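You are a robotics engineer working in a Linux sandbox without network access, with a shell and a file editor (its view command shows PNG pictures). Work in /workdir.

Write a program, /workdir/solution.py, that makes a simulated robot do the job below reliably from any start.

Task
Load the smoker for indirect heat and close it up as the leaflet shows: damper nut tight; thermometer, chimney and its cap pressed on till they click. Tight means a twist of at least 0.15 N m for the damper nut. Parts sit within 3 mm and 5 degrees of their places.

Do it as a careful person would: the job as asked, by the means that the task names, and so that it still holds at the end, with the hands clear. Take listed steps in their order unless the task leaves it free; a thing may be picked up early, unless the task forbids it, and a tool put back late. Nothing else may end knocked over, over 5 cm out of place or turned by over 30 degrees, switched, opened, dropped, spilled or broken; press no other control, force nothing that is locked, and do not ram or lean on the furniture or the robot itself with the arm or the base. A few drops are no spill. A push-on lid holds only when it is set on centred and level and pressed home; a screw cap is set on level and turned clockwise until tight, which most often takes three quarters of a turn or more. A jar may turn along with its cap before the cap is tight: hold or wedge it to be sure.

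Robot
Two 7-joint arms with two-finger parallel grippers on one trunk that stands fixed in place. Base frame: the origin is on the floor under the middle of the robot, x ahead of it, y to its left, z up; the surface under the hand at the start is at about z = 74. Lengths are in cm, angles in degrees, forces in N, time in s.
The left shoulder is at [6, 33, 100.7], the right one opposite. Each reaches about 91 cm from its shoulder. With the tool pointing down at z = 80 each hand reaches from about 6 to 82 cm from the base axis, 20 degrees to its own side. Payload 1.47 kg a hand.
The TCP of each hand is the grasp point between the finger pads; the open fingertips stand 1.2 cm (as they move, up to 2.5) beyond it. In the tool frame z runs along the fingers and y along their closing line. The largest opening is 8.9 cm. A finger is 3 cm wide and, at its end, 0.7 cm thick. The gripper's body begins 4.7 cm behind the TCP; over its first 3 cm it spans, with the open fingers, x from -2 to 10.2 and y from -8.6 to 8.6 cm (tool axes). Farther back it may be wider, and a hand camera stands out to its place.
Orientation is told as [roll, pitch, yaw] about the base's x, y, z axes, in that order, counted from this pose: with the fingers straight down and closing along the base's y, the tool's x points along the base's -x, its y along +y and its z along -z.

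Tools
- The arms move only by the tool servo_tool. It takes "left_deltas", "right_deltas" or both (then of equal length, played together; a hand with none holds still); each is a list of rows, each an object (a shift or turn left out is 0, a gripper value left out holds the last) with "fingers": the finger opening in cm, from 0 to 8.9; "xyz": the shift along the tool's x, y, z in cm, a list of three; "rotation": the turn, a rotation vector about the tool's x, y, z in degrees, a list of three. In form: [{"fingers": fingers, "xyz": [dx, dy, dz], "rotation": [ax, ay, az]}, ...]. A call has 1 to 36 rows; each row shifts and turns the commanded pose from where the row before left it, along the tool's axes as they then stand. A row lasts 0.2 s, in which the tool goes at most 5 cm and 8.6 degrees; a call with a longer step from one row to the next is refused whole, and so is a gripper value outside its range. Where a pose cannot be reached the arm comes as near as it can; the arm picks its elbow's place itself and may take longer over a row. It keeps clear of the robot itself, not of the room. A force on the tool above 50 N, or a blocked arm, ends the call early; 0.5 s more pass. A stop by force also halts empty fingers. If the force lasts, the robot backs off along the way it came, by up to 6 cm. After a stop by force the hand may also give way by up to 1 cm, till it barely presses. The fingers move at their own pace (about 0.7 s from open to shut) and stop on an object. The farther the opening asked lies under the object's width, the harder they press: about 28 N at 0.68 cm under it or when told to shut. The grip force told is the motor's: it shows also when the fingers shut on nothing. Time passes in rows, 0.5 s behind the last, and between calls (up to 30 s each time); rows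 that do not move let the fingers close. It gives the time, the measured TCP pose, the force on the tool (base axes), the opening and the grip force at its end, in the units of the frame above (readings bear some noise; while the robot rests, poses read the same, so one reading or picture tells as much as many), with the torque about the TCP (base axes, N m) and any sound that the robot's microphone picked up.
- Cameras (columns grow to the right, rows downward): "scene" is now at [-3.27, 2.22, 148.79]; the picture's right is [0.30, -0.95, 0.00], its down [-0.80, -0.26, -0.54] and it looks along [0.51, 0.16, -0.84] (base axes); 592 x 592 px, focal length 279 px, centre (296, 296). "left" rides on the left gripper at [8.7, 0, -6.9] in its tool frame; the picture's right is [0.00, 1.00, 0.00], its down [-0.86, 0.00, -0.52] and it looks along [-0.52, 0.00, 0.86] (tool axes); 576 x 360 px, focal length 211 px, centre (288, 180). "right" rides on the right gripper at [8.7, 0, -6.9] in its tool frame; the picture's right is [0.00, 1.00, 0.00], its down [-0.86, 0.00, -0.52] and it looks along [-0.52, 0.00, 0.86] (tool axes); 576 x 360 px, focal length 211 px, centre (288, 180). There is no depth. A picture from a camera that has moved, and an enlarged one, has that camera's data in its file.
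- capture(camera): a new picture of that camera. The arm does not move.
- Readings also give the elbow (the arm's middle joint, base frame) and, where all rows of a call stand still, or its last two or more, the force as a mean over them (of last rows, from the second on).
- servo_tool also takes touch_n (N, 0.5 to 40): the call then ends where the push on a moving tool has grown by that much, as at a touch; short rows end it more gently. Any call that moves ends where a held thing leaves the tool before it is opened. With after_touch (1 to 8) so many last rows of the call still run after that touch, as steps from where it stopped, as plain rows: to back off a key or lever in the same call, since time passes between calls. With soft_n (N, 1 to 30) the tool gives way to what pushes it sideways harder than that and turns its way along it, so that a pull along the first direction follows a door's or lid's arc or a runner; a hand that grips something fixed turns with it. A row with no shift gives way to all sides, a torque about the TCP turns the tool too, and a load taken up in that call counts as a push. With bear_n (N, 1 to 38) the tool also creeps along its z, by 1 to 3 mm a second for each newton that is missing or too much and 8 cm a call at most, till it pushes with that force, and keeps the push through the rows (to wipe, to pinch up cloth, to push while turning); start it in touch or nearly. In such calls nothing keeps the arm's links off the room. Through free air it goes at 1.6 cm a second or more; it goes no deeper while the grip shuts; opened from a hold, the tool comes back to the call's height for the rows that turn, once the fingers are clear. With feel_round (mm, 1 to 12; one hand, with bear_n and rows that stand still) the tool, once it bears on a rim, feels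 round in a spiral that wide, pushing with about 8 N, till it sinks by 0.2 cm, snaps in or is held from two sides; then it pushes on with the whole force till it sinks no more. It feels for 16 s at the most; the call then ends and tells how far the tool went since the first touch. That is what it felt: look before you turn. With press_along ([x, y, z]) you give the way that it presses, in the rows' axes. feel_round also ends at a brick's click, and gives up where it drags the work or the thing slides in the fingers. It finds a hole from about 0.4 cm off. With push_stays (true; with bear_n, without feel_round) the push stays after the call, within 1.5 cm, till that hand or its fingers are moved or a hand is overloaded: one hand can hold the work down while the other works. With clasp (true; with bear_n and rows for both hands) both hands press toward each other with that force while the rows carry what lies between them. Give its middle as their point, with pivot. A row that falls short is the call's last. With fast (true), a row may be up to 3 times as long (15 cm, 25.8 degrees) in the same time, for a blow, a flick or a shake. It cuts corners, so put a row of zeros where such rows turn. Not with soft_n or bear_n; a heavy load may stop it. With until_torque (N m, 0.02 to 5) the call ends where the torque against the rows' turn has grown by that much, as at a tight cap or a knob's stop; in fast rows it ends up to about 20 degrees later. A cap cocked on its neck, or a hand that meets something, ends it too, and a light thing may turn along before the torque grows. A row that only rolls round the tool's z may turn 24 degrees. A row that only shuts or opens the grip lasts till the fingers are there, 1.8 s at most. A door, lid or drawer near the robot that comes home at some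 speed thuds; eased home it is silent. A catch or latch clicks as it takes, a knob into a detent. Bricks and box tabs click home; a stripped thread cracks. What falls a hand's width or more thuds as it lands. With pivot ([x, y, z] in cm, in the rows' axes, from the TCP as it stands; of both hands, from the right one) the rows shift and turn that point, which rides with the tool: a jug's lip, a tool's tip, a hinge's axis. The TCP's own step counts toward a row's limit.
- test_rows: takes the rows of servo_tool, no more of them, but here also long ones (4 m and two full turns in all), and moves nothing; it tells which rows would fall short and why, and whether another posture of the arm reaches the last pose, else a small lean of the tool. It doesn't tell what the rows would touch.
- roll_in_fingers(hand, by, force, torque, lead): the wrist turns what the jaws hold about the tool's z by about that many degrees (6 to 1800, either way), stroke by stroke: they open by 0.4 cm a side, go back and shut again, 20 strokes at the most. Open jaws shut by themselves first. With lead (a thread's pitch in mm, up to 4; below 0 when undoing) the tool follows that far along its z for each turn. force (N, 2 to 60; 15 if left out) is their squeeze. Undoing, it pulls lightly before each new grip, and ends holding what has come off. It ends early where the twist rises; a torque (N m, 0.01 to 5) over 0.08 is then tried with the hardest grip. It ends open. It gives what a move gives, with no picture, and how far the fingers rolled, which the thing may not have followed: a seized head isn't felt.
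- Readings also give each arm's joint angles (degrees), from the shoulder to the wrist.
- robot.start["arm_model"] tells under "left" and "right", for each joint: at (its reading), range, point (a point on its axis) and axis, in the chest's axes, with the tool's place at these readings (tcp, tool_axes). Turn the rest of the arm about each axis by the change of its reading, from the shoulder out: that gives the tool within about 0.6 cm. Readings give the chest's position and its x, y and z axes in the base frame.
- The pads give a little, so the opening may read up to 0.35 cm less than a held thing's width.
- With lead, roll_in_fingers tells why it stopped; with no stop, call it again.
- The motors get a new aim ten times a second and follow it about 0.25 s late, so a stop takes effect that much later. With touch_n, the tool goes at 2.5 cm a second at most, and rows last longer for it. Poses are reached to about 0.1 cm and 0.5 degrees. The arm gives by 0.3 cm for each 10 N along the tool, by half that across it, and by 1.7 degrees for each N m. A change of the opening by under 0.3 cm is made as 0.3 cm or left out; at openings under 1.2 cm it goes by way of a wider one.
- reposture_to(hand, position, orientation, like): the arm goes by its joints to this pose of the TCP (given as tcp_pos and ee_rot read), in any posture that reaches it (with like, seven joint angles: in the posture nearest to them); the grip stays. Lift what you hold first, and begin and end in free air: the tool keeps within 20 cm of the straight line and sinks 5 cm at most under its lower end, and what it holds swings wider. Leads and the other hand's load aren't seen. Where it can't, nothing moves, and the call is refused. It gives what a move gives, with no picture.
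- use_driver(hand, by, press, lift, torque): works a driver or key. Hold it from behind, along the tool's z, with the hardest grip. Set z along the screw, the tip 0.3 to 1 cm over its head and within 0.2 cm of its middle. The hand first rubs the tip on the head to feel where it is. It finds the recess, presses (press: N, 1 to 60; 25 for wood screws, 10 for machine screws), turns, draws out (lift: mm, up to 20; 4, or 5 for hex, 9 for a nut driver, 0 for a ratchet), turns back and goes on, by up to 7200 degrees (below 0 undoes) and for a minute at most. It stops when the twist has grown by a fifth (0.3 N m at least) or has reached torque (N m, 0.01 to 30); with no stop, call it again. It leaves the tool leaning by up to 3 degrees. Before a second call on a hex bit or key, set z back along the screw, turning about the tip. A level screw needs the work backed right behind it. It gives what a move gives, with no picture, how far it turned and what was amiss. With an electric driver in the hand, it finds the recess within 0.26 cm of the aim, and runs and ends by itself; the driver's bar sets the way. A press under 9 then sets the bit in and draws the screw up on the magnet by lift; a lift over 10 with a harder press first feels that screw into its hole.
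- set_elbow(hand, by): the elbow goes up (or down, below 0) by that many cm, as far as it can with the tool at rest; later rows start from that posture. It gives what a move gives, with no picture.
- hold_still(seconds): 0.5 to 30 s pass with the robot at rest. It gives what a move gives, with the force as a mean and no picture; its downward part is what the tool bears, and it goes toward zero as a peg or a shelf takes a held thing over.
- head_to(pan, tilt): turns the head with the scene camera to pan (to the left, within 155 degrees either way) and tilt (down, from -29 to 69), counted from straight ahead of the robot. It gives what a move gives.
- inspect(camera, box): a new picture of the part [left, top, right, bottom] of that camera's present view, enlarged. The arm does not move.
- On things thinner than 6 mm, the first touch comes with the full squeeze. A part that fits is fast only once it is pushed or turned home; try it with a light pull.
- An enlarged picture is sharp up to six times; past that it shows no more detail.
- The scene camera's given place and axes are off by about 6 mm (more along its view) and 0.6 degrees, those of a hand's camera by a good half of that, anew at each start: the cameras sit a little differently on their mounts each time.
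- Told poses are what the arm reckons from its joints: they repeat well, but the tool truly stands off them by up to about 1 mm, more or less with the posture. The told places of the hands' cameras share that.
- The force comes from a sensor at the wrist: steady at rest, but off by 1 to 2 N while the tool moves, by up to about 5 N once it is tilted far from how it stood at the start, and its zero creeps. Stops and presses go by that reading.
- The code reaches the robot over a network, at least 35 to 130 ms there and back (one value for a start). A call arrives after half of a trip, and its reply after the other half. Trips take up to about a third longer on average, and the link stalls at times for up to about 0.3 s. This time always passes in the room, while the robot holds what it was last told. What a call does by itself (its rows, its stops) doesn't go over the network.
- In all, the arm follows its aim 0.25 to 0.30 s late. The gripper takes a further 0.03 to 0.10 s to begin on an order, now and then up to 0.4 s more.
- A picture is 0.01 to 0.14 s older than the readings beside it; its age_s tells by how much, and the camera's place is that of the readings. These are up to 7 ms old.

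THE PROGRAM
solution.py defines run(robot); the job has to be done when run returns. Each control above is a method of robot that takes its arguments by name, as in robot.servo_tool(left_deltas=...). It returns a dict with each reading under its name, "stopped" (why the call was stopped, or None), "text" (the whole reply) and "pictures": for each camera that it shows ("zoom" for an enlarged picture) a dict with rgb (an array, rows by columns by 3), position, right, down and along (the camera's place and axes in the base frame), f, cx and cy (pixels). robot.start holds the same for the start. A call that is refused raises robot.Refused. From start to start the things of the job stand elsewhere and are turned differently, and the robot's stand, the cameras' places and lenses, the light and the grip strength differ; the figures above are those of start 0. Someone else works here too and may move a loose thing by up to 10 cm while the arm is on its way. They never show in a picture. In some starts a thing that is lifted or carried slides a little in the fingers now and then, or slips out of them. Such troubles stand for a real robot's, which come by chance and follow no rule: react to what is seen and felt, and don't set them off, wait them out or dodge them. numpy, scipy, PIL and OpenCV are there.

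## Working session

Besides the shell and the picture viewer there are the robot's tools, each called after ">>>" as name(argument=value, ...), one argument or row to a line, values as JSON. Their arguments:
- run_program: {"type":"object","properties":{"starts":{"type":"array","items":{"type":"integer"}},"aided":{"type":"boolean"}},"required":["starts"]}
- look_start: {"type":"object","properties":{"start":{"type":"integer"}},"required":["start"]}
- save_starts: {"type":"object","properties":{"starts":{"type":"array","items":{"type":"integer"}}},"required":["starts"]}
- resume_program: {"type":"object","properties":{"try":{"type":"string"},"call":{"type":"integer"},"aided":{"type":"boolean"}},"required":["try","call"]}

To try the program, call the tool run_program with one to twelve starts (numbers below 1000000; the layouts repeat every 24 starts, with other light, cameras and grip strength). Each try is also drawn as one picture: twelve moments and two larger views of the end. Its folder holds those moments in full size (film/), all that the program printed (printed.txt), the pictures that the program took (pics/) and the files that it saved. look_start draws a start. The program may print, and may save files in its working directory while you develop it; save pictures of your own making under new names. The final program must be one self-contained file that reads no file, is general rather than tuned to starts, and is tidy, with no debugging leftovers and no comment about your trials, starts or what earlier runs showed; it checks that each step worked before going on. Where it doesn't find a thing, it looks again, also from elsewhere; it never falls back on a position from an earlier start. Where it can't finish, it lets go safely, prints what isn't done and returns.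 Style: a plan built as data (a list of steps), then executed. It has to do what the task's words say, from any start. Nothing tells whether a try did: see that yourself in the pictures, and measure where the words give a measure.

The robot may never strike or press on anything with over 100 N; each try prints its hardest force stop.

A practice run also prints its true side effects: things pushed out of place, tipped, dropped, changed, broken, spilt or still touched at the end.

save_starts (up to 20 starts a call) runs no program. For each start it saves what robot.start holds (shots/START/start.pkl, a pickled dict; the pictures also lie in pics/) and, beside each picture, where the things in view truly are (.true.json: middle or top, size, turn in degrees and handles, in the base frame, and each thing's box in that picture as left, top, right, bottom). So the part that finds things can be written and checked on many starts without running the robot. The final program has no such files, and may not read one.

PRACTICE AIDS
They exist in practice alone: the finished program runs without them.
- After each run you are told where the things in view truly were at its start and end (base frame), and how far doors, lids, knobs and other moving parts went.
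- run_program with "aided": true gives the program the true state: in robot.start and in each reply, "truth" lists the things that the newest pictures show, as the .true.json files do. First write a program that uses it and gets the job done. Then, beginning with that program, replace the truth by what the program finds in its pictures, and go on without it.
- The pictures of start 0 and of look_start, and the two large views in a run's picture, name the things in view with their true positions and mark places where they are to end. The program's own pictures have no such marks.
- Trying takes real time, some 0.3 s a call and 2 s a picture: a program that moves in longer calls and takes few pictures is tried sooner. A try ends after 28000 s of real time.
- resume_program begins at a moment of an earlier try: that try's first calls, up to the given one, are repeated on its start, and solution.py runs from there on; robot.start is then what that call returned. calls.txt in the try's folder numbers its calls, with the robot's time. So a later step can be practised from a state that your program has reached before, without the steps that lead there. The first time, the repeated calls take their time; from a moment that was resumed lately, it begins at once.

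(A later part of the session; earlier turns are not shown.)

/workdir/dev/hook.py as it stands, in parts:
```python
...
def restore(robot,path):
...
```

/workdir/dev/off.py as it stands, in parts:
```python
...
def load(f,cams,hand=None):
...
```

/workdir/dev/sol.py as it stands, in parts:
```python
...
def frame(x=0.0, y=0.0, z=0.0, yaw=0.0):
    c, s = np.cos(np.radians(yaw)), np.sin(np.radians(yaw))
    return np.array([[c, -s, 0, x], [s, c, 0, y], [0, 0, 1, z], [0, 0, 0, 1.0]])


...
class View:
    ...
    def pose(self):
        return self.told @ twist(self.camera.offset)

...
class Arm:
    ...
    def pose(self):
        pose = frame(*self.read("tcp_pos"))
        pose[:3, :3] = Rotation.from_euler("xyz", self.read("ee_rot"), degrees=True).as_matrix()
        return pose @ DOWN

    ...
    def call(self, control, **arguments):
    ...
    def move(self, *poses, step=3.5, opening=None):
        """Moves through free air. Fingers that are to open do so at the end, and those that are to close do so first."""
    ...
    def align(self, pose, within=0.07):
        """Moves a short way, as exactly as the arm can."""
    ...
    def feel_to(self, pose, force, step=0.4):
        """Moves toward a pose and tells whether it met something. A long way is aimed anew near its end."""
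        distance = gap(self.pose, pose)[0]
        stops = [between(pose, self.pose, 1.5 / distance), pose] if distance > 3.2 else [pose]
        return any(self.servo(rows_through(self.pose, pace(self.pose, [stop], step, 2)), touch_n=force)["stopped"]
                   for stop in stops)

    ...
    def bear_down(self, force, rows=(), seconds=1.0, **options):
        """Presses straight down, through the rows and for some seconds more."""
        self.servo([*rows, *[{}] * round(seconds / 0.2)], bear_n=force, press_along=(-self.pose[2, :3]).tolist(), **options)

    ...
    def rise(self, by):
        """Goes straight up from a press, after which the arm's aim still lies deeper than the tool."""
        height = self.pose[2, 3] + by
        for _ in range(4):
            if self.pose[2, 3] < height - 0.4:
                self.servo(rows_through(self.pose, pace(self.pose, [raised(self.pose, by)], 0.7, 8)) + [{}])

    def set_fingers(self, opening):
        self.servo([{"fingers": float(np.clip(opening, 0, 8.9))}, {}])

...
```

```bash
cd /workdir; ls runs | tr '\n' ' '; grep -l "stand the chimney\|snap" runs/*/log.txt | tr '\n' ' '; for r in $(grep -l "press the chimney cap" runs/*/log.txt); do echo $r; grep -n "cap stood\|upside" $r; done
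```

```text
002_start1 003_start0 004_start0 005_start0 006_start0 007_start0 007_start1 007_start10 007_start11 007_start2 007_start3 007_start4 007_start5 007_start6 007_start7 007_start8 007_start9 008_start0 009_start0 010_start0 011_start0 012_start0 013_start24 014_start24 015_start0 015_start1 015_start10 015_start11 015_start2 015_start3 015_start4 015_start5 015_start6 015_start7 015_start8 015_start9 016_start24 017_start24 017_start26 017_start29 017_start33 018_start24 018_start26 018_start29 018_start33 019_start33 020_start25 020_start27 020_start28 020_start32 021_start25 021_start27 021_start28 021_start32 022_start31 022_start34 023_start0 023_start29 023_start31 023_start35 024_start0 024_start29 024_start35 024_start53 025_start24 025_start29 025_start35 025_start53 026_start29 027_start24 027_start35 027_start36 027_start37 028_start14 028_start15 028_start16 028_start17 029_start18 029_start19 029_start20 029_start21 029_start22 029_start23 runs/019_start33/log.txt runs/021_start25/log.txt runs/021_start27/log.txt runs/022_start31/log.txt runs/022_start34/log.txt runs/023_start29/log.txt runs/023_start31/log.txt runs/024_start29/log.txt runs/025_start24/log.txt runs/025_start29/log.txt runs/025_start35/log.txt runs/025_start53/log.txt runs/026_start29/log.txt runs/027_start24/log.txt runs/027_start35/log.txt runs/027_start36/log.txt runs/027_start37/log.txt runs/028_start14/log.txt runs/028_start15/log.txt runs/028_start16/log.txt runs/028_start17/log.txt runs/020_start25/log.txt
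runs/020_start27/log.txt
runs/020_start28/log.txt
runs/020_start32/log.txt
runs/023_start0/log.txt
runs/023_start29/log.txt
runs/023_start31/log.txt
runs/023_start35/log.txt
runs/024_start29/log.txt
runs/025_start24/log.txt
runs/025_start29/log.txt
runs/025_start35/log.txt
runs/025_start53/log.txt
runs/027_start24/log.txt
924:The chimney cap stood 2.66 cm over the chimney pipe.
925:Trying to stand the chimney pipe the right way up: it is upside down.
runs/027_start35/log.txt
runs/027_start36/log.txt
runs/027_start37/log.txt
763:The chimney cap stood 2.66 cm over the chimney pipe.
764:Trying to stand the chimney pipe the right way up: it is upside down.
runs/028_start14/log.txt
runs/028_start15/log.txt
runs/028_start16/log.txt
runs/028_start17/log.txt
```

```bash
cd /workdir; for r in 027_start24 027_start37 027_start35 027_start36; do echo == $r; awk '/stand the chimney pipe the right/{p=1} p' runs/$r/log.txt | grep -E "touch_n': (2.5|3)|bear_n|snap|^==|stood|TRUE" | cut -c1-200 | sed -E 's/ T\[[^]]*\]//; s/ J\[[^]]*\]//; s/ r\[[^]]*\]//' | tail -42; done
```

```text
== 027_start24
== step 28 stand the chimney pipe the right way up call 1035 t 1741.9 real 2644
   c1067 1794s r 8 {'touch_n': 3} p[54.38,4.05,101.51] F[-0.4,0.6,0.6] w4.72 g25.7 e122  
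   c1069 1797s r 13 {'touch_n': 3} p[54.41,4.1,99.84] F[-0.7,0.1,1.5] w4.72 g26.0 e122 row 13 (right hand): TOUCH 
   c1080 1825s l 36 {'touch_n': 2.5} p[54.42,4.17,102.15] F[0.5,2.1,0.4] w0.0 g22.0 e127 row 26 (left hand): TOUCH 
   c1099 1857s l 34 {'touch_n': 3} p[30.52,0.03,77.62] F[0.3,1.8,0.3] w4.8 g25.5 e129 row 34 (left hand): TOUCH 
   c1107 1875s l 36 {'touch_n': 2.5} p[54.41,4.07,99.54] F[0.6,2.1,0.5] w2.56 g0.1 e127 row 27 (left hand): TOUCH 
The chimney cap stood 2.66 cm over the chimney pipe.
== step 27 put the chimney pipe in its place call 1109 t 1877.3 real 2818
   c1137 1934s r 34 {'touch_n': 3} p[40.26,-11.73,76.78] F[0.3,2.2,1.3] w3.88 g24.7 e121 row 34 (right hand): TOUCH 
== step 27 put the chimney pipe in its place call 1186 t 1998.6 real 2965
   c1225 2064s r 8 {'touch_n': 3} p[54.97,3.05,98.49] F[0.1,2.3,1.1] w3.76 g22.5 e119  
   c1229 2069s r 13 {'touch_n': 3} p[54.96,3.11,97.02] F[-0.3,2.5,2.4] w3.76 g23.0 e119 row 12 (right hand): TOUCH 
== step 28 stand the chimney pipe the right way up call 1233 t 2073.2 real 3054
   c1262 2125s l 9 {'touch_n': 3} p[54.43,4.08,101.33] F[1.1,1.6,-0.4] w4.72 g25.5 e127  
   c1264 2129s l 13 {'touch_n': 3} p[54.46,4.08,99.91] F[0.9,1.7,0.6] w4.72 g25.9 e127 row 13 (left hand): TOUCH 
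   c1273 2143s l 36 {'touch_n': 2.5} p[54.44,4.06,102.29] F[0.4,2.1,0.1] w0.0 g22.6 e127 row 22 (left hand): TOUCH 
   c1274 2144s l 3  p[54.46,4.07,103.43] F[1.0,2.2,-0.5] w0.0 g22.6 e127  ['heard: snap']
== step 29 press the chimney pipe home call 1275 t 2145.8 real 3143
   c1281 2154s l 15 {'touch_n': 2.5} p[54.52,4.03,102.29] F[0.6,2.1,0.6] w0.0 g22.2 e127 row 11 (left hand): TOUCH 
   c1282 2156s l 5 {'bear_n': 16} p[54.64,3.94,102.19] F[0.1,2.3,15.8] w0.0 g22.0 e127  
   c1283 2157s l 5 {'bear_n': 26} p[54.61,3.98,102.17] F[-4.7,5.0,25.8] w0.0 g22.0 e127  ['heard: snap']
== step 31 press the chimney cap home call 1287 t 2162.3 real 3176
== 027_start37
== step 28 stand the chimney pipe the right way up call 801 t 1314.4 real 2121
   c831 1368s r 9 {'touch_n': 3} p[52.03,-0.37,101.41] F[-0.1,-1.4,-1.1] w4.75 g26.0 e125  
   c833 1371s r 13 {'touch_n': 3} p[52.05,-0.39,99.7] F[-0.3,-0.8,-0.3] w4.75 g26.1 e124 row 13 (right hand): TOUCH 
   c844 1388s r 36 {'touch_n': 2.5} p[52.04,0.05,102.15] F[-0.1,-1.1,-0.9] w0.0 g22.2 e123 row 24 (right hand): TOUCH 
   c864 1417s r 35 {'touch_n': 3} p[27.72,-0.82,77.62] F[-0.2,-1.1,-0.9] w4.75 g25.2 e123 row 34 (right hand): TOUCH 
   c872 1433s r 36 {'touch_n': 2.5} p[51.99,0.19,99.54] F[0.2,-0.9,-0.4] w2.51 g0.0 e123 row 26 (right hand): TOUCH 
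The chimney cap stood 2.66 cm over the chimney pipe.
== step 27 put the chimney pipe in its place call 874 t 1435.8 real 2326
   c901 1485s r 35 {'touch_n': 3} p[33.42,-14.47,76.79] F[-0.1,-0.5,-0.2] w3.88 g25.2 e120 row 33 (right hand): TOUCH 
   c934 1527s r 8 {'touch_n': 3} p[52.68,-0.95,98.59] F[-0.2,-0.7,-1.2] w3.76 g23.9 e125  
   c936 1530s r 14 {'touch_n': 3} p[52.63,-0.94,96.64] F[-0.2,-0.7,-0.4] w3.76 g23.5 e125 row 14 (right hand): TOUCH 
== step 28 stand the chimney pipe the right way up call 940 t 1534.3 real 2514
   c969 1577s r 9 {'touch_n': 3} p[51.9,0.11,101.47] F[-0.2,-0.9,-1.3] w4.75 g25.8 e127  
   c972 1581s r 13 {'touch_n': 3} p[52.02,0.09,99.86] F[-0.5,-1.0,-0.5] w4.75 g26.1 e127 row 13 (right hand): TOUCH 
   c980 1595s r 35 {'touch_n': 2.5} p[52.06,0.18,102.27] F[-0.1,-0.7,-0.5] w0.0 g22.7 e127 row 25 (right hand): TOUCH 
   c981 1596s r 3  p[52.06,0.16,103.49] F[0.2,-0.8,-1.3] w0.0 g22.7 e127  ['heard: snap']
== step 29 press the chimney pipe home call 982 t 1597.4 real 2607
   c986 1603s r 14 {'touch_n': 2.5} p[52.04,0.18,102.28] F[-0.1,-0.8,-0.5] w0.0 g22.7 e127 row 10 (right hand): TOUCH 
   c987 1605s r 5 {'bear_n': 16} p[52.16,0.22,102.23] F[-0.3,-1.1,15.1] w0.0 g22.0 e127  
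   c988 1606s r 5 {'bear_n': 26} p[52.09,0.23,102.16] F[-6.0,-4.7,26.0] w0.0 g21.9 e127  ['heard: snap']
== step 31 press the chimney cap home call 992 t 1611.2 real 2635
== 027_start35
== 027_start36
== step 28 stand the chimney pipe the right way up call 774 t 1287.2 real 2052
   c807 1357s r 9 {'touch_n': 3} p[59.75,-0.25,101.36] F[0.7,1.3,0.5] w4.76 g24.7 e128  
   c810 1361s r 12 {'touch_n': 3} p[59.83,-0.21,100.02] F[0.9,1.4,1.2] w4.76 g24.3 e128 row 12 (right hand): TOUCH 
   c821 1377s r 35 {'touch_n': 2.5} p[60.57,0.11,102.34] F[0.7,1.9,0.4] w0.0 g22.0 e120 row 22 (right hand): TOUCH ['heard: snap']
== step 29 press the chimney pipe home call 823 t 1379.8 real 2187
   c829 1388s r 15 {'touch_n': 2.5} p[60.27,-0.09,102.34] F[0.9,1.4,0.7] w0.0 g21.3 e125 row 10 (right hand): TOUCH 
   c830 1389s r 5 {'bear_n': 16} p[60.28,0.19,102.25] F[0.0,1.8,14.9] w0.0 g22.4 e125  
   c831 1391s r 5 {'bear_n': 26} p[60.29,0.06,102.21] F[-2.5,-1.4,25.7] w0.0 g21.7 e125  ['heard: snap']
== step 31 press the chimney cap home call 835 t 1395.7 real 2220
```

```bash
cd /workdir; for r in 019_start33 021_start25 021_start27 022_start31 022_start34 023_start29 023_start31 024_start29 025_start24 025_start29 025_start35 025_start53 026_start29; do echo == $r; awk '/== step .* put the chimney pipe/{p=1} p' runs/$r/log.txt | grep -E "touch_n': (2|3)|bear_n|snap|^==|stood|Trying" | cut -c1-220 | sed -E 's/ T\[[^]]*\]//; s/ J\[[^]]*\]//; s/ r\[[^]]*\]//; s/ e[0-9]+ / /; s/ g[0-9.]+ / /; s/ call .*//; s/\((left|right) hand\)//' | grep -v "touch_n.*[0-9] *$" | tail -22; done
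```

```text
== 019_start33
== 021_start25
== step 26 put the chimney pipe in its place
   c159 282s l 15 {'touch_n': 3} p[57.05,7.42,96.65] F[1.8,-1.2,-0.6] w3.88 row 15 : TOUCH 
== step 27 press the chimney pipe home
   c167 294s l 14 {'touch_n': 2.5} p[57.57,8.26,99.53] F[0.0,0.6,0.3] w2.53 row 11 : TOUCH 
   c168 295s l 5 {'bear_n': 16} p[57.64,8.18,99.49] F[-2.1,1.7,16.1] w2.56  
   c169 297s l 5 {'bear_n': 26} p[57.63,8.18,99.36] F[-6.8,3.6,25.8] w2.64  ['heard: snap']
== step 27 press the chimney pipe home
   c174 305s l 15 {'touch_n': 2.5} p[57.58,8.31,99.41] F[0.3,0.6,-0.2] w2.49 row 13 : TOUCH 
   c175 307s l 5 {'bear_n': 16} p[57.61,8.27,99.4] F[-3.7,2.5,16.1] w2.56  
   c176 308s l 5 {'bear_n': 26} p[57.63,8.24,99.37] F[-7.1,4.4,27.0] w2.64  
   c177 310s l 5 {'bear_n': 36} p[57.65,8.24,99.37] F[-10.4,6.4,37.1] w2.68  
== 021_start27
== step 26 put the chimney pipe in its place
   c204 352s l 34 {'touch_n': 3} p[45.95,26.26,77.59] F[0.6,-0.3,0.3] w3.76 row 34 : TOUCH 
   c241 404s l 15 {'touch_n': 3} p[53.17,-5.76,96.48] F[0.2,0.1,0.8] w3.76 row 15 : TOUCH 
== step 27 press the chimney pipe home
   c252 428s r 14 {'touch_n': 2.5} p[54.38,-5.66,99.52] F[0.3,0.6,0.3] w2.52 row 11 : TOUCH 
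   c253 430s r 5 {'bear_n': 16} p[54.43,-5.63,99.48] F[-2.7,-0.7,15.6] w2.6  
   c254 432s r 5 {'bear_n': 26} p[54.45,-5.57,99.32] F[-5.6,-2.4,23.7] w2.6  ['heard: snap']
== step 27 press the chimney pipe home
   c262 442s r 14 {'touch_n': 2.5} p[54.4,-5.67,99.39] F[0.1,0.8,0.3] w2.48 row 12 : TOUCH 
   c263 444s r 5 {'bear_n': 16} p[54.42,-5.68,99.38] F[-4.9,-2.6,16.6] w2.52  
   c264 445s r 5 {'bear_n': 26} p[54.43,-5.69,99.37] F[-6.5,-4.2,25.9] w2.56  
   c265 447s r 5 {'bear_n': 36} p[54.43,-5.69,99.35] F[-10.2,-6.4,36.8] w2.64  
== 022_start31
== 022_start34
== step 26 put the chimney pipe in its place
   c143 255s l 15 {'touch_n': 3} p[53.96,3.21,96.57] F[-0.2,-0.3,0.4] w3.89 row 15 : TOUCH 
== step 27 press the chimney pipe home
   c151 268s l 14 {'touch_n': 2.5} p[54.49,4.21,99.56] F[-0.6,0.0,0.8] w2.52 row 11 : TOUCH 
   c152 269s l 5 {'bear_n': 16} p[54.58,4.21,99.51] F[-3.6,1.8,16.5] w2.57  
   c153 271s l 5 {'bear_n': 26} p[54.58,4.23,99.42] F[-6.3,1.9,25.7] w2.59  ['heard: snap']
== step 27 press the chimney pipe home
   c158 279s l 14 {'touch_n': 2.5} p[54.51,4.18,99.44] F[-0.3,0.3,0.7] w2.47 row 12 : TOUCH 
   c159 281s l 5 {'bear_n': 16} p[54.55,4.17,99.42] F[-5.7,2.1,16.1] w2.59  
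   c160 283s l 5 {'bear_n': 26} p[54.56,4.17,99.41] F[-6.5,2.2,25.9] w2.59  
   c161 284s l 5 {'bear_n': 36} p[54.61,4.13,99.41] F[-9.8,3.2,36.6] w2.69  
== 023_start29
== step 28 put the chimney cap in its place
   c1127 1864s r 13 {'touch_n': 3} p[54.16,4.18,99.62] F[1.3,0.1,0.2] w4.76 row 13 : TOUCH 
== step 29 press the chimney cap home
   c1138 1888s l 14 {'touch_n': 2.5} p[54.51,4.31,102.14] F[-0.7,0.8,0.7] w0.0 row 12 : TOUCH 
   c1139 1890s l 5 {'bear_n': 16} p[54.54,4.31,102.13] F[-5.2,1.9,15.8] w0.0  
   c1140 1892s l 5 {'bear_n': 26} p[54.54,4.31,102.12] F[-7.1,2.7,27.0] w0.0  
   c1141 1893s l 5 {'bear_n': 36} p[54.55,4.3,102.11] F[-10.8,3.7,36.4] w0.0  
== step 29 press the chimney cap home
   c1149 1905s l 15 {'touch_n': 2.5} p[54.46,4.3,102.13] F[-0.3,0.6,0.5] w0.0 row 11 : TOUCH 
   c1150 1907s l 5 {'bear_n': 16} p[54.48,4.31,102.11] F[-4.4,0.9,16.1] w0.0  
   c1151 1908s l 5 {'bear_n': 26} p[54.48,4.32,102.11] F[-5.1,1.3,25.5] w0.0  
   c1152 1910s l 5 {'bear_n': 36} p[54.5,4.32,102.1] F[-9.5,2.4,36.6] w0.0  
== step 29 press the chimney cap home
   c1197 1970s l 14 {'touch_n': 2.5} p[54.45,4.29,101.99] F[-0.9,0.8,0.4] w0.0 row 12 : TOUCH 
   c1198 1972s l 5 {'bear_n': 16} p[54.45,4.25,101.98] F[-5.3,4.6,16.6] w0.0  
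   c1199 1974s l 5 {'bear_n': 26} p[54.46,4.24,101.97] F[-7.5,6.0,26.3] w0.0  
   c1200 1975s l 5 {'bear_n': 36} p[54.45,4.22,101.96] F[-11.5,9.2,37.1] w0.0  
== step 29 press the chimney cap home
   c1210 1989s l 15 {'touch_n': 2.5} p[54.52,4.37,101.97] F[-0.5,0.8,0.6] w0.0 row 13 : TOUCH 
   c1211 1991s l 5 {'bear_n': 16} p[54.52,4.35,101.96] F[-5.0,4.9,16.6] w0.0  
   c1212 1993s l 5 {'bear_n': 26} p[54.54,4.34,101.95] F[-8.7,7.8,26.9] w0.0  
   c1213 1994s l 5 {'bear_n': 36} p[54.54,4.34,101.95] F[-10.2,8.7,35.7] w0.0  
== 023_start31
== step 26 put the chimney pipe in its place
   c754 1335s l 34 {'touch_n': 3} p[34.35,-0.44,78.85] F[-0.1,0.1,-0.4] w3.76 row 34 : TOUCH 
   c787 1383s l 15 {'touch_n': 3} p[65.84,16.5,96.42] F[0.4,0.2,0.2] w3.87 row 15 : TOUCH 
== step 27 press the chimney pipe home
   c796 1396s l 14 {'touch_n': 2.5} p[65.36,16.16,99.67] F[0.4,0.0,-0.1] w2.52 row 10 : TOUCH 
   c797 1397s l 5 {'bear_n': 16} p[65.33,16.02,99.55] F[-4.6,1.0,16.1] w2.56  
   c798 1399s l 5 {'bear_n': 26} p[65.36,16.11,99.48] F[-5.3,2.9,26.0] w2.64  ['heard: snap']
== step 28 put the chimney cap in its place
   c835 1470s r 13 {'touch_n': 3} p[65.1,16.26,99.71] F[0.9,0.2,1.5] w4.76 row 13 : TOUCH 
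== step 29 press the chimney cap home
   c845 1493s l 15 {'touch_n': 2.5} p[65.48,16.68,102.19] F[0.8,0.2,0.3] w0.0 row 12 : TOUCH 
   c846 1495s l 5 {'bear_n': 16} p[65.48,16.7,102.06] F[-2.9,1.0,15.2] w0.0  ['heard: snap']
== 024_start29
== step 27 put the chimney pipe in its place
   c92 169s l 35 {'touch_n': 3} p[46.7,38.0,77.48] F[-0.3,-0.3,0.7] w5.16 row 33 : TOUCH 
   c127 217s l 15 {'touch_n': 3} p[54.01,3.27,97.66] F[-0.3,-0.1,0.6] w3.8 row 7 : TOUCH 
   c128 236s l 5 {'bear_n': 6,'feel_round': 4} p[54.03,3.43,96.58] F[-3.7,-7.1,6.7] w3.77  ['the left tool went since the first touch: [0.0,0.21,
   c129 237s l 3 {'touch_n': 3} p[54.03,3.43,96.6] F[-0.1,-0.5,1.1] w3.77 row 3 : TOUCH 
== step 28 press the chimney pipe home
   c147 258s l 15 {'touch_n': 2.5} p[54.6,4.33,99.47] F[-0.1,0.1,0.4] w2.52 row 11 : TOUCH 
   c148 260s l 5 {'bear_n': 16} p[54.67,4.24,99.41] F[-3.4,2.1,15.9] w2.55  
   c149 262s l 5 {'bear_n': 26} p[54.55,4.14,99.22] F[-7.5,2.7,24.9] w2.67  ['heard: snap']
== step 29 put the chimney cap in its place
   c194 335s r 13 {'touch_n': 3} p[54.29,4.2,99.73] F[0.2,1.2,0.8] w4.76 row 13 : TOUCH 
== step 30 press the chimney cap home
   c207 363s l 15 {'touch_n': 2.5} p[54.65,4.34,102.1] F[0.0,0.0,1.0] w0.0 row 12 : TOUCH 
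   c208 365s l 5 {'bear_n': 16} p[54.65,4.33,101.97] F[-3.0,3.5,16.4] w0.0  ['heard: snap']
== 025_start24
== step 27 put the chimney pipe in its place
   c96 167s l 15 {'touch_n': 3} p[53.98,3.07,96.49] F[0.4,-0.3,0.5] w3.88 row 15 : TOUCH 
== step 28 press the chimney pipe home
   c105 180s l 15 {'touch_n': 2.5} p[54.58,4.17,99.54] F[-0.1,0.3,1.0] w2.52 row 12 : TOUCH 
   c106 182s l 5 {'bear_n': 16} p[54.64,4.15,99.5] F[-3.1,2.2,16.3] w2.6  
   c107 183s l 5 {'bear_n': 26} p[54.66,4.18,99.43] F[-0.3,0.5,0.8] w2.52 row 3 : the held thing left the tool; the commanded pose is now th
== step 29 put the chimney cap in its place
   c147 247s r 13 {'touch_n': 3} p[54.6,4.2,99.8] F[0.1,0.9,0.9] w4.76 row 13 : TOUCH 
== step 30 press the chimney cap home
   c158 272s l 15 {'touch_n': 2.5} p[54.69,4.14,102.04] F[-0.1,0.7,0.8] w0.0 row 12 : TOUCH 
   c159 273s l 5 {'bear_n': 16} p[54.72,4.13,102.03] F[-4.8,3.5,16.5] w0.0  
   c160 275s l 5 {'bear_n': 26} p[54.73,4.12,102.03] F[-8.5,5.4,25.9] w0.0  
   c161 277s l 5 {'bear_n': 36} p[54.74,4.13,102.02] F[-11.3,6.4,35.8] w0.0  
== 025_start29
== step 27 put the chimney pipe in its place
   c94 164s l 34 {'touch_n': 3} p[47.92,38.09,78.01] F[0.2,0.0,0.4] w3.8 row 33 : TOUCH 
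   c127 211s l 15 {'touch_n': 3} p[53.22,3.92,97.18] F[0.6,-0.3,1.3] w3.77 row 13 : TOUCH 
   c128 228s l 5 {'bear_n': 6,'feel_round': 4} p[53.46,4.07,97.06] F[-1.9,0.7,6.5] w3.77  ['the left tool went since the first touch: [0.27,0.11,-0.
   c129 229s l 4 {'touch_n': 3} p[53.49,4.09,97.11] F[-1.3,-0.3,2.5] w3.77 row 3 : TOUCH 
   c134 235s l 13 {'touch_n': 3} p[53.29,4.03,98.36] F[0.2,0.1,1.0] w3.77 row 6 : TOUCH 
   c135 239s l 5 {'bear_n': 6,'feel_round': 4} p[53.33,3.94,97.13] F[0.0,0.2,1.9] w3.77 row 5 : it sank and bears again,or is held from
   c136 240s l 3 {'touch_n': 3} p[53.31,3.93,97.12] F[0.0,0.6,2.1] w3.77 row 3 : TOUCH 
== step 28 press the chimney pipe home
   c152 261s l 15 {'touch_n': 2.5} p[54.37,4.21,99.46] F[0.0,-0.2,0.9] w2.49 row 11 : TOUCH 
   c153 262s l 5 {'bear_n': 16} p[54.44,4.18,99.42] F[-3.2,1.7,15.5] w2.52  
   c154 264s l 5 {'bear_n': 26} p[54.48,4.22,99.31] F[-6.0,5.7,25.7] w2.61  ['heard: snap']
== step 29 put the chimney cap in its place
   c195 335s r 13 {'touch_n': 3} p[54.18,4.21,100.43] F[0.2,0.1,-0.2] w4.81 row 10 : TOUCH 
   c196 338s r 5 {'bear_n': 6,'feel_round': 4} p[54.1,4.19,99.67] F[0.8,0.8,0.3] w4.81 row 5 : it sank and bears again,or is held fro
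   c197 339s r 2 {'touch_n': 3} p[54.11,4.18,99.67] F[0.7,0.7,0.4] w4.81 row 2 : TOUCH 
== step 30 press the chimney cap home
   c208 366s l 14 {'touch_n': 2.5} p[54.4,4.32,101.95] F[0.0,-0.1,0.7] w0.0 row 12 : TOUCH 
   c209 368s l 5 {'bear_n': 16} p[54.43,4.3,101.94] F[-5.8,3.4,16.8] w0.0  
   c210 370s l 5 {'bear_n': 26} p[54.43,4.29,101.94] F[-5.4,3.2,25.4] w0.0  
   c211 371s l 5 {'bear_n': 36} p[54.44,4.28,101.93] F[-9.3,6.2,35.7] w0.0  
== 025_start35
== step 27 put the chimney pipe in its place
== step 27 put the chimney pipe in its place
   c307 529s l 34 {'touch_n': 3} p[46.55,26.25,77.38] F[0.1,0.9,0.2] w5.14 row 33 : TOUCH 
   c341 575s l 15 {'touch_n': 3} p[53.86,-6.4,96.75] F[-0.3,0.0,-0.4] w3.77 row 15 : TOUCH 
== step 28 press the chimney pipe home
   c351 597s r 15 {'touch_n': 2.5} p[54.65,-5.71,99.52] F[0.1,-0.2,0.5] w2.48 row 13 : TOUCH 
   c352 598s r 5 {'bear_n': 16} p[54.66,-5.68,99.47] F[-3.0,-2.6,15.8] w2.52  
   c353 600s r 5 {'bear_n': 26} p[54.67,-5.71,99.36] F[-6.0,-4.9,25.7] w2.59  ['heard: snap']
== step 29 put the chimney cap in its place
   c468 784s r 33 {'touch_n': 3} p[47.05,28.22,77.09] F[0.9,0.9,-0.2] w4.77 row 33 : TOUCH 
== step 30 press the chimney cap home
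   c518 869s r 14 {'touch_n': 2.5} p[54.53,-5.61,102.0] F[0.0,-0.2,0.3] w0.0 row 12 : TOUCH 
   c519 871s r 5 {'bear_n': 16} p[54.54,-5.61,101.99] F[-5.8,-3.9,16.0] w0.0  
   c520 872s r 5 {'bear_n': 26} p[54.61,-5.61,101.97] F[-9.2,-5.9,26.4] w0.0  
   c521 874s r 5 {'bear_n': 36} p[54.61,-5.62,101.96] F[-11.2,-7.8,36.7] w0.0  
== 025_start53
== step 27 put the chimney pipe in its place
   c95 158s l 35 {'touch_n': 3} p[47.62,38.14,77.56] F[0.2,-0.1,0.0] w3.77 row 33 : TOUCH 
   c127 202s l 15 {'touch_n': 3} p[53.34,3.96,96.57] F[-0.3,0.2,0.2] w3.77 row 15 : TOUCH 
== step 28 press the chimney pipe home
   c135 214s l 14 {'touch_n': 2.5} p[54.61,4.36,99.55] F[0.5,0.0,0.8] w2.52 row 11 : TOUCH 
   c136 216s l 5 {'bear_n': 16} p[54.7,4.29,99.49] F[-2.3,2.1,16.5] w2.55  
   c137 217s l 5 {'bear_n': 26} p[54.66,4.22,99.4] F[-6.0,4.0,26.2] w2.64  ['heard: snap']
== step 29 put the chimney cap in its place
   c180 289s r 13 {'touch_n': 3} p[54.27,4.3,99.52] F[0.1,-1.0,0.5] w4.73 row 13 : TOUCH 
== step 30 press the chimney cap home
   c191 315s l 14 {'touch_n': 2.5} p[54.66,4.36,102.05] F[0.2,0.2,0.8] w0.0 row 12 : TOUCH 
   c192 317s l 5 {'bear_n': 16} p[54.67,4.36,102.04] F[-5.4,3.3,16.1] w0.0  
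   c193 319s l 5 {'bear_n': 26} p[54.7,4.35,102.04] F[-8.9,5.6,25.4] w0.0  
   c194 320s l 5 {'bear_n': 36} p[54.69,4.35,102.03] F[-10.6,7.5,36.1] w0.0  
== 026_start29
```

```bash
cd /workdir; ls runs/028_start15 | grep -v "^v[0-9]\|^state"; ls runs/028_start15/film | head -30; for r in 023_start31 024_start29 027_start24 027_start37 027_start36 028_start15; do echo == $r; ls runs/$r | grep -v "^v[0-9]\|^state" | tr '\n' ' '; done; python - <<'EOF'
import pickle,glob
for r in '023_start31 024_start29 025_start53 027_start24 027_start37 027_start36 028_start15'.split():
    fs=sorted(glob.glob(f'/workdir/runs/{r}/v*.pkl'))
    for f in fs[-2:]:
        d=pickle.load(open(f,'rb'))
        print(r,f[-8:],d['call'],[(x['name'][-4:],x['centre'][2],x['foot_top_z']) for x in d['truth'] or [] if 'chimney' in x['name'] or 'smoker lid' in x['name']])
EOF
```

```text
calls.txt
film
film.png
fits.pkl
log.txt
pics
printed.txt
solution.py
start0.pkl
00_0s.png
01_68s.png
02_112s.png
03_193s.png
04_272s.png
05_380s.png
06_536s.png
07_737s.png
08_970s.png
09_1203s.png
10_1435s.png
11_1672s.png
== 023_start31
calls.txt film film.png fits.pkl log.txt pics printed.txt solution.py start0.pkl == 024_start29
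calls.txt film film.png fits.pkl log.txt pics printed.txt solution.py start0.pkl == 027_start24
calls.txt film film.png fits.pkl log.txt pics printed.txt solution.py start0.pkl == 027_start37
calls.txt film film.png fits.pkl log.txt pics printed.txt solution.py start0.pkl == 027_start36
calls.txt film film.png fits.pkl log.txt pics printed.txt solution.py start0.pkl == 028_start15
calls.txt film film.png fits.pkl log.txt pics printed.txt solution.py start0.pkl 023_start31 v218.pkl 834 [(' lid', 90.7, [85.5, 95.9])]
023_start31 v219.pkl 839 [(' lid', 90.7, [85.5, 95.9])]
024_start29 v070.pkl 213 [(' lid', 90.7, [85.5, 95.9])]
024_start29 v071.pkl 220 [(' lid', 90.7, [85.5, 95.9])]
025_start53 v055.pkl 179 [(' lid', 90.7, [85.5, 95.9])]
025_start53 v056.pkl 184 [(' lid', 90.7, [85.5, 95.9])]
027_start24 v362.pkl 1263 [(' lid', 90.7, [85.5, 95.9])]
027_start24 v363.pkl 1268 [(' lid', 90.7, [85.5, 95.9])]
027_start37 v275.pkl 970 [(' lid', 90.7, [85.5, 95.9])]
027_start37 v276.pkl 976 [(' lid', 90.7, [85.5, 95.9])]
027_start36 v237.pkl 808 [(' lid', 90.7, [85.5, 95.9])]
027_start36 v238.pkl 814 [(' lid', 90.7, [85.5, 95.9])]
028_start15 v289.pkl 1045 [(' lid', 90.7, [85.5, 95.9])]
028_start15 v290.pkl 1050 [(' lid', 90.7, [85.5, 95.9])]
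```

```bash
cd /workdir; tail -32 runs/028_start15/calls.txt | cut -c1-150; ls runs/028_start15/state3*; cat dev/build.py; cat dev/e5.py
```

```text
1039 1617.4 s test_rows
1040 1622.4 s servo_tool
1041 1622.4 s inspect
1042 1623.5 s servo_tool
1043 1625.0 s servo_tool
1044 1626.4 s servo_tool
1045 1626.5 s inspect
1046 1629.8 s servo_tool
1047 1631.4 s servo_tool
1048 1632.8 s servo_tool
1049 1634.1 s servo_tool
1050 1634.2 s inspect
1051 1634.6 s test_rows
1052 1637.0 s servo_tool
1053 1638.3 s servo_tool
1054 1640.3 s servo_tool
1055 1647.9 s servo_tool
1056 1650.2 s servo_tool
1057 1651.4 s servo_tool
1058 1652.8 s servo_tool
1059 1653.1 s test_rows
1060 1654.5 s servo_tool
1061 1655.9 s servo_tool
1062 1658.5 s servo_tool
1063 1660.0 s servo_tool
1064 1661.6 s servo_tool
1065 1662.8 s servo_tool
1066 1664.0 s servo_tool
1067 1665.2 s servo_tool
1068 1666.5 s servo_tool
1069 1666.6 s test_rows
1070 1672.4 s servo_tool
runs/028_start15/state3.pkl
runs/028_start15/state30.pkl
runs/028_start15/state31.pkl
runs/028_start15/state33.pkl
import glob,sys
files=sorted(glob.glob('/workdir/src/[0-9]*.py'))
src='\n\n'.join(open(f).read().rstrip('\n')+'\n' for f in files)
open('/workdir/dev/sol.py','w').write(src)
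if len(sys.argv)>1:
    extra=''.join('\n\n'+open(f).read() for f in sys.argv[1:] if f!='final')
    open('/workdir/solution.py','w').write(src+extra)
print(src.count('\n'),'lines')
def experiment(robot):
    job=restore(robot,'/workdir/runs/024_start29/state28.pkl'); h=job.handler
    pipe=job.the(PIPE)
    def height(t,o):
        with h.touching(t,o) as arm:
            z0=arm.pose[2,3]; arm.bear_down(3); z=apply(arm.pose,[0,0,fingertip(arm.opening)])[2]
            print('HEIGHT',t.kind.name,arm.name,z0,arm.pose[2,3],z)
        return z
    a=height(pipe,2.5)
    job.attempt(PLAN[29]); cap=job.the(CAP)
    b=height(cap,0); print('DIFF',b-a)
    with h.touching(cap,0) as arm:
        for f in (3,5,7,9,11,13,15,18,21,24,27,30): arm.bear_down(f)
    job.retire()
```

```bash
cd /workdir/dev; cat > e8.py <<'EOF'
def experiment(robot):
    job=restore(robot,'/workdir/runs/028_start15/state30.pkl'); sc=job.scene; arm=sc.arms[1]
    P=arm.pose.copy()
    def at(z,dx=0,dy=0): return frame(dx,dy,z-P[2,3])@P
    def say(t): print('##',t,round(arm.pose[2,3],3),'clicks',sc.clicks)
    def wait(s): r=arm.call('hold_still',seconds=s); say('waited')
    arm.feel_to(at(100.3),2.5,0.15); arm.feel_to(at(99.45),2.5,0.025); say('held, in socket'); wait(3)
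    arm.move(at(101.6),step=0.7); arm.move(at(101.6,1.2),step=0.7); arm.feel_to(at(101.1,1.2),2.5,0.15); arm.feel_to(at(100.25,1.2),2.5,0.025); say('held, on rim'); wait(1)
    arm.move(at(101.6,1.2),step=0.7); arm.move(at(101.6),step=0.7); arm.align(at(101.6)); arm.feel_to(at(99.5),3,0.16); say('landed')
    arm.set_fingers(5.3); arm.move(at(104.5),step=1); arm.set_fingers(0); wait(5)
    for f in (1,1.5,2.5,2.5):
        arm.move(at(103.2),step=0.7); arm.feel_to(at(102.6),2.5,0.15); arm.feel_to(at(101.75),f,0.025); say(f'touch {f}'); wait(2); arm.rise(1); say('rose')
    for f in (4,7,10,14,20,26,32,38):
        arm.feel_to(at(101.75),2.5,0.1); arm.bear_down(f); say(f'bear {f}'); arm.rise(1.2)
        arm.move(at(103.2),step=0.7); arm.feel_to(at(102.5),2.5,0.15); arm.feel_to(at(101.65),2.5,0.025); say('  height'); arm.rise(1)
    arm.move(at(108),step=2)
EOF
python build.py hook.py e8.py
```

```text
2579 lines
```

>>> resume_program(
  try="028_start15",
  call=1045,
  aided=true,
)

```text
start 15: the program ran to its end; ended at 1849 s after 106 calls; force stops 0; side effects: none; picture: runs/030_start15/film.png
truly, at the start (base frame, cm): smoker firebox middle [45.5, 5.6, 80.1], turned -90.0 degrees; charcoal basket middle [26.2, 43.0, 77.0], turned 1.0 degrees; charcoal briquette middle [25.3, 30.6, 75.4], turned -107.0 degrees; charcoal briquette middle [22.6, 23.3, 75.4], turned -91.0 degrees; charcoal briquette middle [24.5, 11.7, 75.4], turned -158.0 degrees; charcoal briquette middle [31.7, 31.3, 75.4], turned -85.0 degrees; charcoal briquette middle [29.6, 23.1, 75.4], turned -56.0 degrees; charcoal briquette middle [31.6, 14.7, 75.4], turned -94.0 degrees; hickory stick middle [24.9, 2.6, 75.2], turned 5.0 degrees; hickory stick middle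 [31.1, 6.2, 75.2], turned -11.0 degrees; heat baffle middle [32.1, -10.1, 77.2], turned 6.0 degrees; drip pan middle [29.4, -31.8, 76.1], turned 0.0 degrees; cooking grate middle [45.3, -26.8, 75.9], turned -90.0 degrees; peppered brisket piece middle [24.9, -10.2, 76.0], turned 6.0 degrees; smoker lid middle [46.0, 38.8, 79.2], turned -90.0 degrees; vent damper middle [68.4, 8.5, 74.4], turned -72.0 degrees
truly, at the end (base frame, cm): smoker firebox middle [45.5, 5.6, 80.1], turned -90.0 degrees; charcoal basket middle [45.6, 15.2, 79.9], turned 90.0 degrees; charcoal briquette middle [45.7, 12.6, 78.7], turned -89.0 degrees; charcoal briquette middle [50.6, 17.7, 78.7], turned -90.0 degrees; charcoal briquette middle [50.6, 12.6, 78.7], turned -1.0 degrees; charcoal briquette middle [40.7, 12.6, 78.7], turned 1.0 degrees; hickory stick middle [45.5, 12.6, 81.3], turned -89.0 degrees; heat baffle middle [45.5, 8.0, 80.1], turned 90.0 degrees; drip pan middle [45.5, 0.8, 79.0], turned 90.0 degrees; cooking grate middle [45.5, 8.0, 85.7], turned -90.0 degrees; peppered brisket piece middle [45.4, 0.7, 86.3], turned -90.0 degrees; smoker lid middle [45.5, 8.1, 90.7], turned -90.0 degrees; vent damper middle [45.5, 15.6, 92.1], turned -89.0 degrees; grease cup middle [45.5, -8.3, 80.4], turned -162.0 degrees; damper nut middle [45.4, 15.6, 93.3], turned 23.0 degrees; lid thermometer middle [41.3, 1.5, 93.5], turned -136.0 degrees
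```

```bash
cd /workdir; cut -c1-220 runs/030_start15/log.txt | sed -E 's/ T\[[^]]*\]//; s/ J\[[^]]*\]//; s/ r\[[^]]*\]//; s/ e[0-9]+ / /; s/ g[0-9.]+ / /' | grep -E "##|snap|touch_n|bear|hold"
```

```text
   c1016 1630s r 8 {'touch_n': 2.5} p[49.51,-0.78,100.27] F[-0.4,-0.5,0.2] w4.75  
   c1017 1636s r 33 {'touch_n': 2.5} p[49.49,-0.77,99.89] F[0.1,-0.5,1.7] w4.75 row 29 (right hand): TOUCH 
## held, in socket 99.89 clicks 0
   c1018 1640s r hold_still {'seconds': 3} p[49.49,-0.76,99.89] F[0.1,-0.7,1.2] w4.75  
## waited 99.89 clicks 0
   c1021 1644s r 4 {'touch_n': 2.5} p[50.75,-0.8,101.08] F[0.2,-0.6,0.4] w4.75  
   c1022 1651s r 34 {'touch_n': 2.5} p[50.77,-0.79,100.64] F[-0.1,-0.4,1.9] w4.75 row 33 (right hand): TOUCH 
## held, on rim 100.64 clicks 0
   c1023 1652s r hold_still {'seconds': 1} p[50.76,-0.79,100.64] F[-0.2,-0.4,1.1] w4.75  
## waited 100.64 clicks 0
   c1029 1661s r 13 {'touch_n': 3} p[49.49,-0.8,99.89] F[0.0,-0.6,1.6] w4.75 row 13 (right hand): TOUCH 
## landed 99.89 clicks 0
   c1033 1671s r hold_still {'seconds': 5} p[49.45,-0.78,104.47] F[0.1,-0.6,1.0] w0.0  
## waited 104.47 clicks 0
   c1035 1674s r 4 {'touch_n': 2.5} p[49.51,-0.7,102.63] F[0.3,-0.5,0.6] w0.0  
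   c1036 1678s r 36 {'touch_n': 1} p[49.52,-0.7,102.29] F[0.1,-0.4,1.3] w0.0 row 20 (right hand): TOUCH 
## touch 1 102.29 clicks 0
   c1037 1681s r hold_still {'seconds': 2} p[49.51,-0.7,102.29] F[0.1,-0.3,1.5] w0.0  
## waited 102.29 clicks 0
## rose 103.24 clicks 0
   c1040 1684s r 5 {'touch_n': 2.5} p[49.53,-0.74,102.64] F[0.0,-0.4,0.6] w0.0  
   c1041 1689s r 36 {'touch_n': 1.5} p[49.51,-0.72,102.26] F[0.0,-0.2,1.7] w0.0 row 20 (right hand): TOUCH 
## touch 1.5 102.26 clicks 0
   c1042 1692s r hold_still {'seconds': 2} p[49.51,-0.73,102.25] F[-0.1,-0.1,1.9] w0.0  
## waited 102.25 clicks 0
   c1043 1693s r 3  p[49.49,-0.77,103.27] F[0.1,-0.6,0.5] w0.0  ['heard: snap']
## rose 103.27 clicks 1
   c1045 1695s r 4 {'touch_n': 2.5} p[49.5,-0.82,102.69] F[0.0,-0.3,0.8] w0.0  
   c1046 1701s r 36 {'touch_n': 2.5} p[49.53,-0.81,102.29] F[0.0,-0.5,1.4] w0.0 row 28 (right hand): TOUCH 
## touch 2.5 102.29 clicks 1
   c1047 1704s r hold_still {'seconds': 2} p[49.53,-0.81,102.29] F[0.0,-0.6,0.7] w0.0  
## waited 102.29 clicks 1
## rose 103.28 clicks 1
   c1050 1707s r 4 {'touch_n': 2.5} p[49.51,-0.82,102.57] F[-0.3,-0.4,0.6] w0.0  
   c1051 1713s r 33 {'touch_n': 2.5} p[49.48,-0.74,102.28] F[0.2,-0.8,1.3] w0.0 row 25 (right hand): TOUCH 
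## touch 2.5 102.28 clicks 1
   c1052 1715s r hold_still {'seconds': 2} p[49.48,-0.74,102.28] F[0.1,-0.6,0.8] w0.0  
## waited 102.28 clicks 1
## rose 103.3 clicks 1
   c1054 1720s r 16 {'touch_n': 2.5} p[49.47,-0.73,102.27] F[0.3,-0.3,0.9] w0.0 row 13 (right hand): TOUCH 
   c1055 1721s r 5 {'bear_n': 4} p[49.47,-0.74,102.26] F[0.0,-0.4,3.7] w0.0  
## bear 4 102.26 clicks 1
   c1058 1725s r 5 {'touch_n': 2.5} p[49.49,-0.78,102.47] F[0.2,-0.4,0.4] w0.0  
   c1059 1730s r 33 {'touch_n': 2.5} p[49.48,-0.77,102.28] F[0.0,-0.3,1.5] w0.0 row 20 (right hand): TOUCH 
##   height 102.28 clicks 1
   c1061 1734s r 16 {'touch_n': 2.5} p[49.48,-0.78,102.27] F[-0.1,-0.5,1.0] w0.0 row 13 (right hand): TOUCH 
   c1062 1735s r 5 {'bear_n': 7} p[49.56,-0.77,102.27] F[-0.8,-0.7,6.5] w0.0  
## bear 7 102.27 clicks 1
   c1066 1741s r 6 {'touch_n': 2.5} p[49.55,-0.78,102.44] F[0.1,-0.4,0.6] w0.0  
   c1067 1745s r 32 {'touch_n': 2.5} p[49.54,-0.78,102.26] F[0.0,-0.2,1.1] w0.0 row 16 (right hand): TOUCH 
##   height 102.26 clicks 1
   c1069 1749s r 16 {'touch_n': 2.5} p[49.53,-0.75,102.26] F[-0.2,-0.6,1.2] w0.0 row 13 (right hand): TOUCH 
   c1070 1750s r 5 {'bear_n': 10} p[49.57,-0.71,102.24] F[-1.0,-1.1,9.4] w0.0  
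## bear 10 102.24 clicks 1
   c1074 1756s r 5 {'touch_n': 2.5} p[49.5,-0.76,102.5] F[-0.5,0.0,0.9] w0.0  
   c1075 1760s r 35 {'touch_n': 2.5} p[49.5,-0.73,102.28] F[0.2,-0.6,1.3] w0.0 row 22 (right hand): TOUCH 
##   height 102.28 clicks 1
   c1077 1765s r 16 {'touch_n': 2.5} p[49.46,-0.74,102.25] F[0.1,-0.5,1.0] w0.0 row 12 (right hand): TOUCH 
   c1078 1766s r 5 {'bear_n': 14} p[49.57,-0.65,102.24] F[-1.0,-1.4,13.2] w0.0  
## bear 14 102.24 clicks 1
   c1082 1771s r 5 {'touch_n': 2.5} p[49.51,-0.86,102.45] F[0.0,-0.6,0.7] w0.0  
   c1083 1776s r 33 {'touch_n': 2.5} p[49.5,-0.84,102.26] F[0.0,-0.4,1.5] w0.0 row 20 (right hand): TOUCH 
##   height 102.26 clicks 1
   c1085 1780s r 16 {'touch_n': 2.5} p[49.56,-0.8,102.27] F[-0.1,-0.8,1.1] w0.0 row 13 (right hand): TOUCH 
   c1086 1782s r 5 {'bear_n': 20} p[49.63,-0.69,102.13] F[-2.9,-3.5,20.1] w0.0  ['heard: snap']
## bear 20 102.13 clicks 2
   c1090 1787s r 5 {'touch_n': 2.5} p[49.48,-0.87,102.49] F[0.1,-0.7,1.1] w0.0  
   c1091 1791s r 34 {'touch_n': 2.5} p[49.48,-0.84,102.18] F[0.2,-0.5,1.1] w0.0 row 21 (right hand): TOUCH 
##   height 102.18 clicks 2
   c1093 1796s r 15 {'touch_n': 2.5} p[49.47,-0.85,102.15] F[0.3,-0.6,1.1] w0.0 row 15 (right hand): TOUCH 
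   c1094 1798s r 5 {'bear_n': 26} p[49.47,-0.84,102.14] F[-7.7,-8.2,27.1] w0.0  
## bear 26 102.14 clicks 2
   c1099 1804s r 5 {'touch_n': 2.5} p[49.5,-0.85,102.58] F[0.0,-0.9,1.2] w0.0  
   c1100 1810s r 36 {'touch_n': 2.5} p[49.48,-0.84,102.15] F[0.2,-0.4,1.9] w0.0 row 27 (right hand): TOUCH 
##   height 102.15 clicks 2
   c1102 1814s r 15 {'touch_n': 2.5} p[49.52,-0.84,102.17] F[-0.1,-0.6,1.4] w0.0 row 14 (right hand): TOUCH 
   c1103 1816s r 5 {'bear_n': 32} p[49.51,-0.84,102.16] F[-9.1,-9.1,32.0] w0.0  
## bear 32 102.16 clicks 2
   c1108 1822s r 5 {'touch_n': 2.5} p[49.48,-0.84,102.5] F[-0.1,-0.1,0.8] w0.0  
   c1109 1828s r 35 {'touch_n': 2.5} p[49.48,-0.83,102.16] F[0.2,-0.1,1.5] w0.0 row 26 (right hand): TOUCH 
##   height 102.16 clicks 2
   c1111 1832s r 15 {'touch_n': 2.5} p[49.53,-0.81,102.15] F[0.1,-0.4,0.8] w0.0 row 15 (right hand): TOUCH 
   c1112 1834s r 5 {'bear_n': 38} p[49.51,-0.81,102.14] F[-11.1,-10.6,37.3] w0.0  
## bear 38 102.14 clicks 2
   c1117 1840s r 5 {'touch_n': 2.5} p[49.46,-0.81,102.56] F[0.1,-0.3,1.0] w0.0  
   c1118 1847s r 36 {'touch_n': 2.5} p[49.44,-0.76,102.15] F[0.3,-0.6,1.7] w0.0 row 31 (right hand): TOUCH 
##   height 102.15 clicks 2
```

```bash
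cd /workdir/dev; cat > e8.py <<'EOF'
def experiment(robot):
    job=restore(robot,'/workdir/runs/028_start15/state30.pkl'); sc=job.scene; arm=sc.arms[1]
    P=arm.pose.copy()
    def at(z,dx=0,dy=0): return frame(0,0,z-P[2,3])@P@frame(dx,dy)
    def say(t): print('##',t,round(arm.pose[2,3],3),'clicks',sc.clicks)
    for dx,dy in ((0,1.8),(0,-1.8),(1.8,0),(-1.8,0),(0,1.8),(0,2.3)):
        arm.move(at(101.3,dx,dy),step=0.7); arm.feel_to(at(100.2,dx,dy),2.5,0.04); say(f'rim {dx} {dy}'); arm.move(at(101.3,dx,dy),step=0.7)
    for f,s in ((2,0.04),(2.5,0.04),(2.5,0.04),(2.5,0.08),(3,0.16),(3,0.16),(3,0.04),(4,0.04),(5,0.04),(7,0.04)):
        arm.move(at(101.3),step=0.7); arm.align(at(101.3)); arm.move(at(100.5),step=0.4); arm.feel_to(at(99.3),f,s); say(f'socket {f} {s}'); arm.move(at(100.3),step=0.3); say('rose')
        if sc.clicks: break
        arm.move(at(101.3),step=0.7)
    arm.set_fingers(5.3); arm.move(at(108),step=2)
EOF
python build.py hook.py e8.py
```

```text
2579 lines
```

>>> resume_program(
  try="028_start15",
  call=1045,
  aided=true,
)

```text
start 15: the program ran to its end; ended at 1757 s after 78 calls; force stops 0; side effects: none; picture: runs/031_start15/film.png
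truly, at the start (base frame, cm): smoker firebox middle [45.5, 5.6, 80.1], turned -90.0 degrees; charcoal basket middle [26.2, 43.0, 77.0], turned 1.0 degrees; charcoal briquette middle [25.3, 30.6, 75.4], turned -107.0 degrees; charcoal briquette middle [22.6, 23.3, 75.4], turned -91.0 degrees; charcoal briquette middle [24.5, 11.7, 75.4], turned -158.0 degrees; charcoal briquette middle [31.7, 31.3, 75.4], turned -85.0 degrees; charcoal briquette middle [29.6, 23.1, 75.4], turned -56.0 degrees; charcoal briquette middle [31.6, 14.7, 75.4], turned -94.0 degrees; hickory stick middle [24.9, 2.6, 75.2], turned 5.0 degrees; hickory stick middle [31.1, 6.2, 75.2], turned -11.0 degrees; heat baffle middle [32.1, -10.1, 77.2], turned 6.0 degrees; drip pan middle [29.4, -31.8, 76.1], turned 0.0 degrees; cooking grate middle [45.3, -26.8, 75.9], turned -90.0 degrees; peppered brisket piece middle [24.9, -10.2, 76.0], turned 6.0 degrees; smoker lid middle [46.0, 38.8, 79.2], turned -90.0 degrees; vent damper middle [68.4, 8.5, 74.4], turned -72.0 degrees
truly, at the end (base frame, cm): smoker firebox middle [45.5, 5.6, 80.1], turned -90.0 degrees; smoker lid middle [45.4, 8.1, 90.7], turned -90.0 degrees; vent damper middle [45.5, 15.6, 92.1], turned -89.0 degrees; grease cup middle [45.5, -8.3, 80.4], turned -162.0 degrees; damper nut middle [45.4, 15.6, 93.3], turned 22.0 degrees; lid thermometer middle [41.3, 1.5, 93.5], turned -136.0 degrees; chimney pipe middle [49.5, -0.7, 94.4], turned -56.0 degrees; chimney cap middle [49.5, -0.7, 98.1], turned 133.0 degrees; leaflet middle [80.0, 6.4, 106.0], turned -89.0 degrees; fittings board middle [59.7, -26.8, 75.5], turned -90.0 degrees
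```

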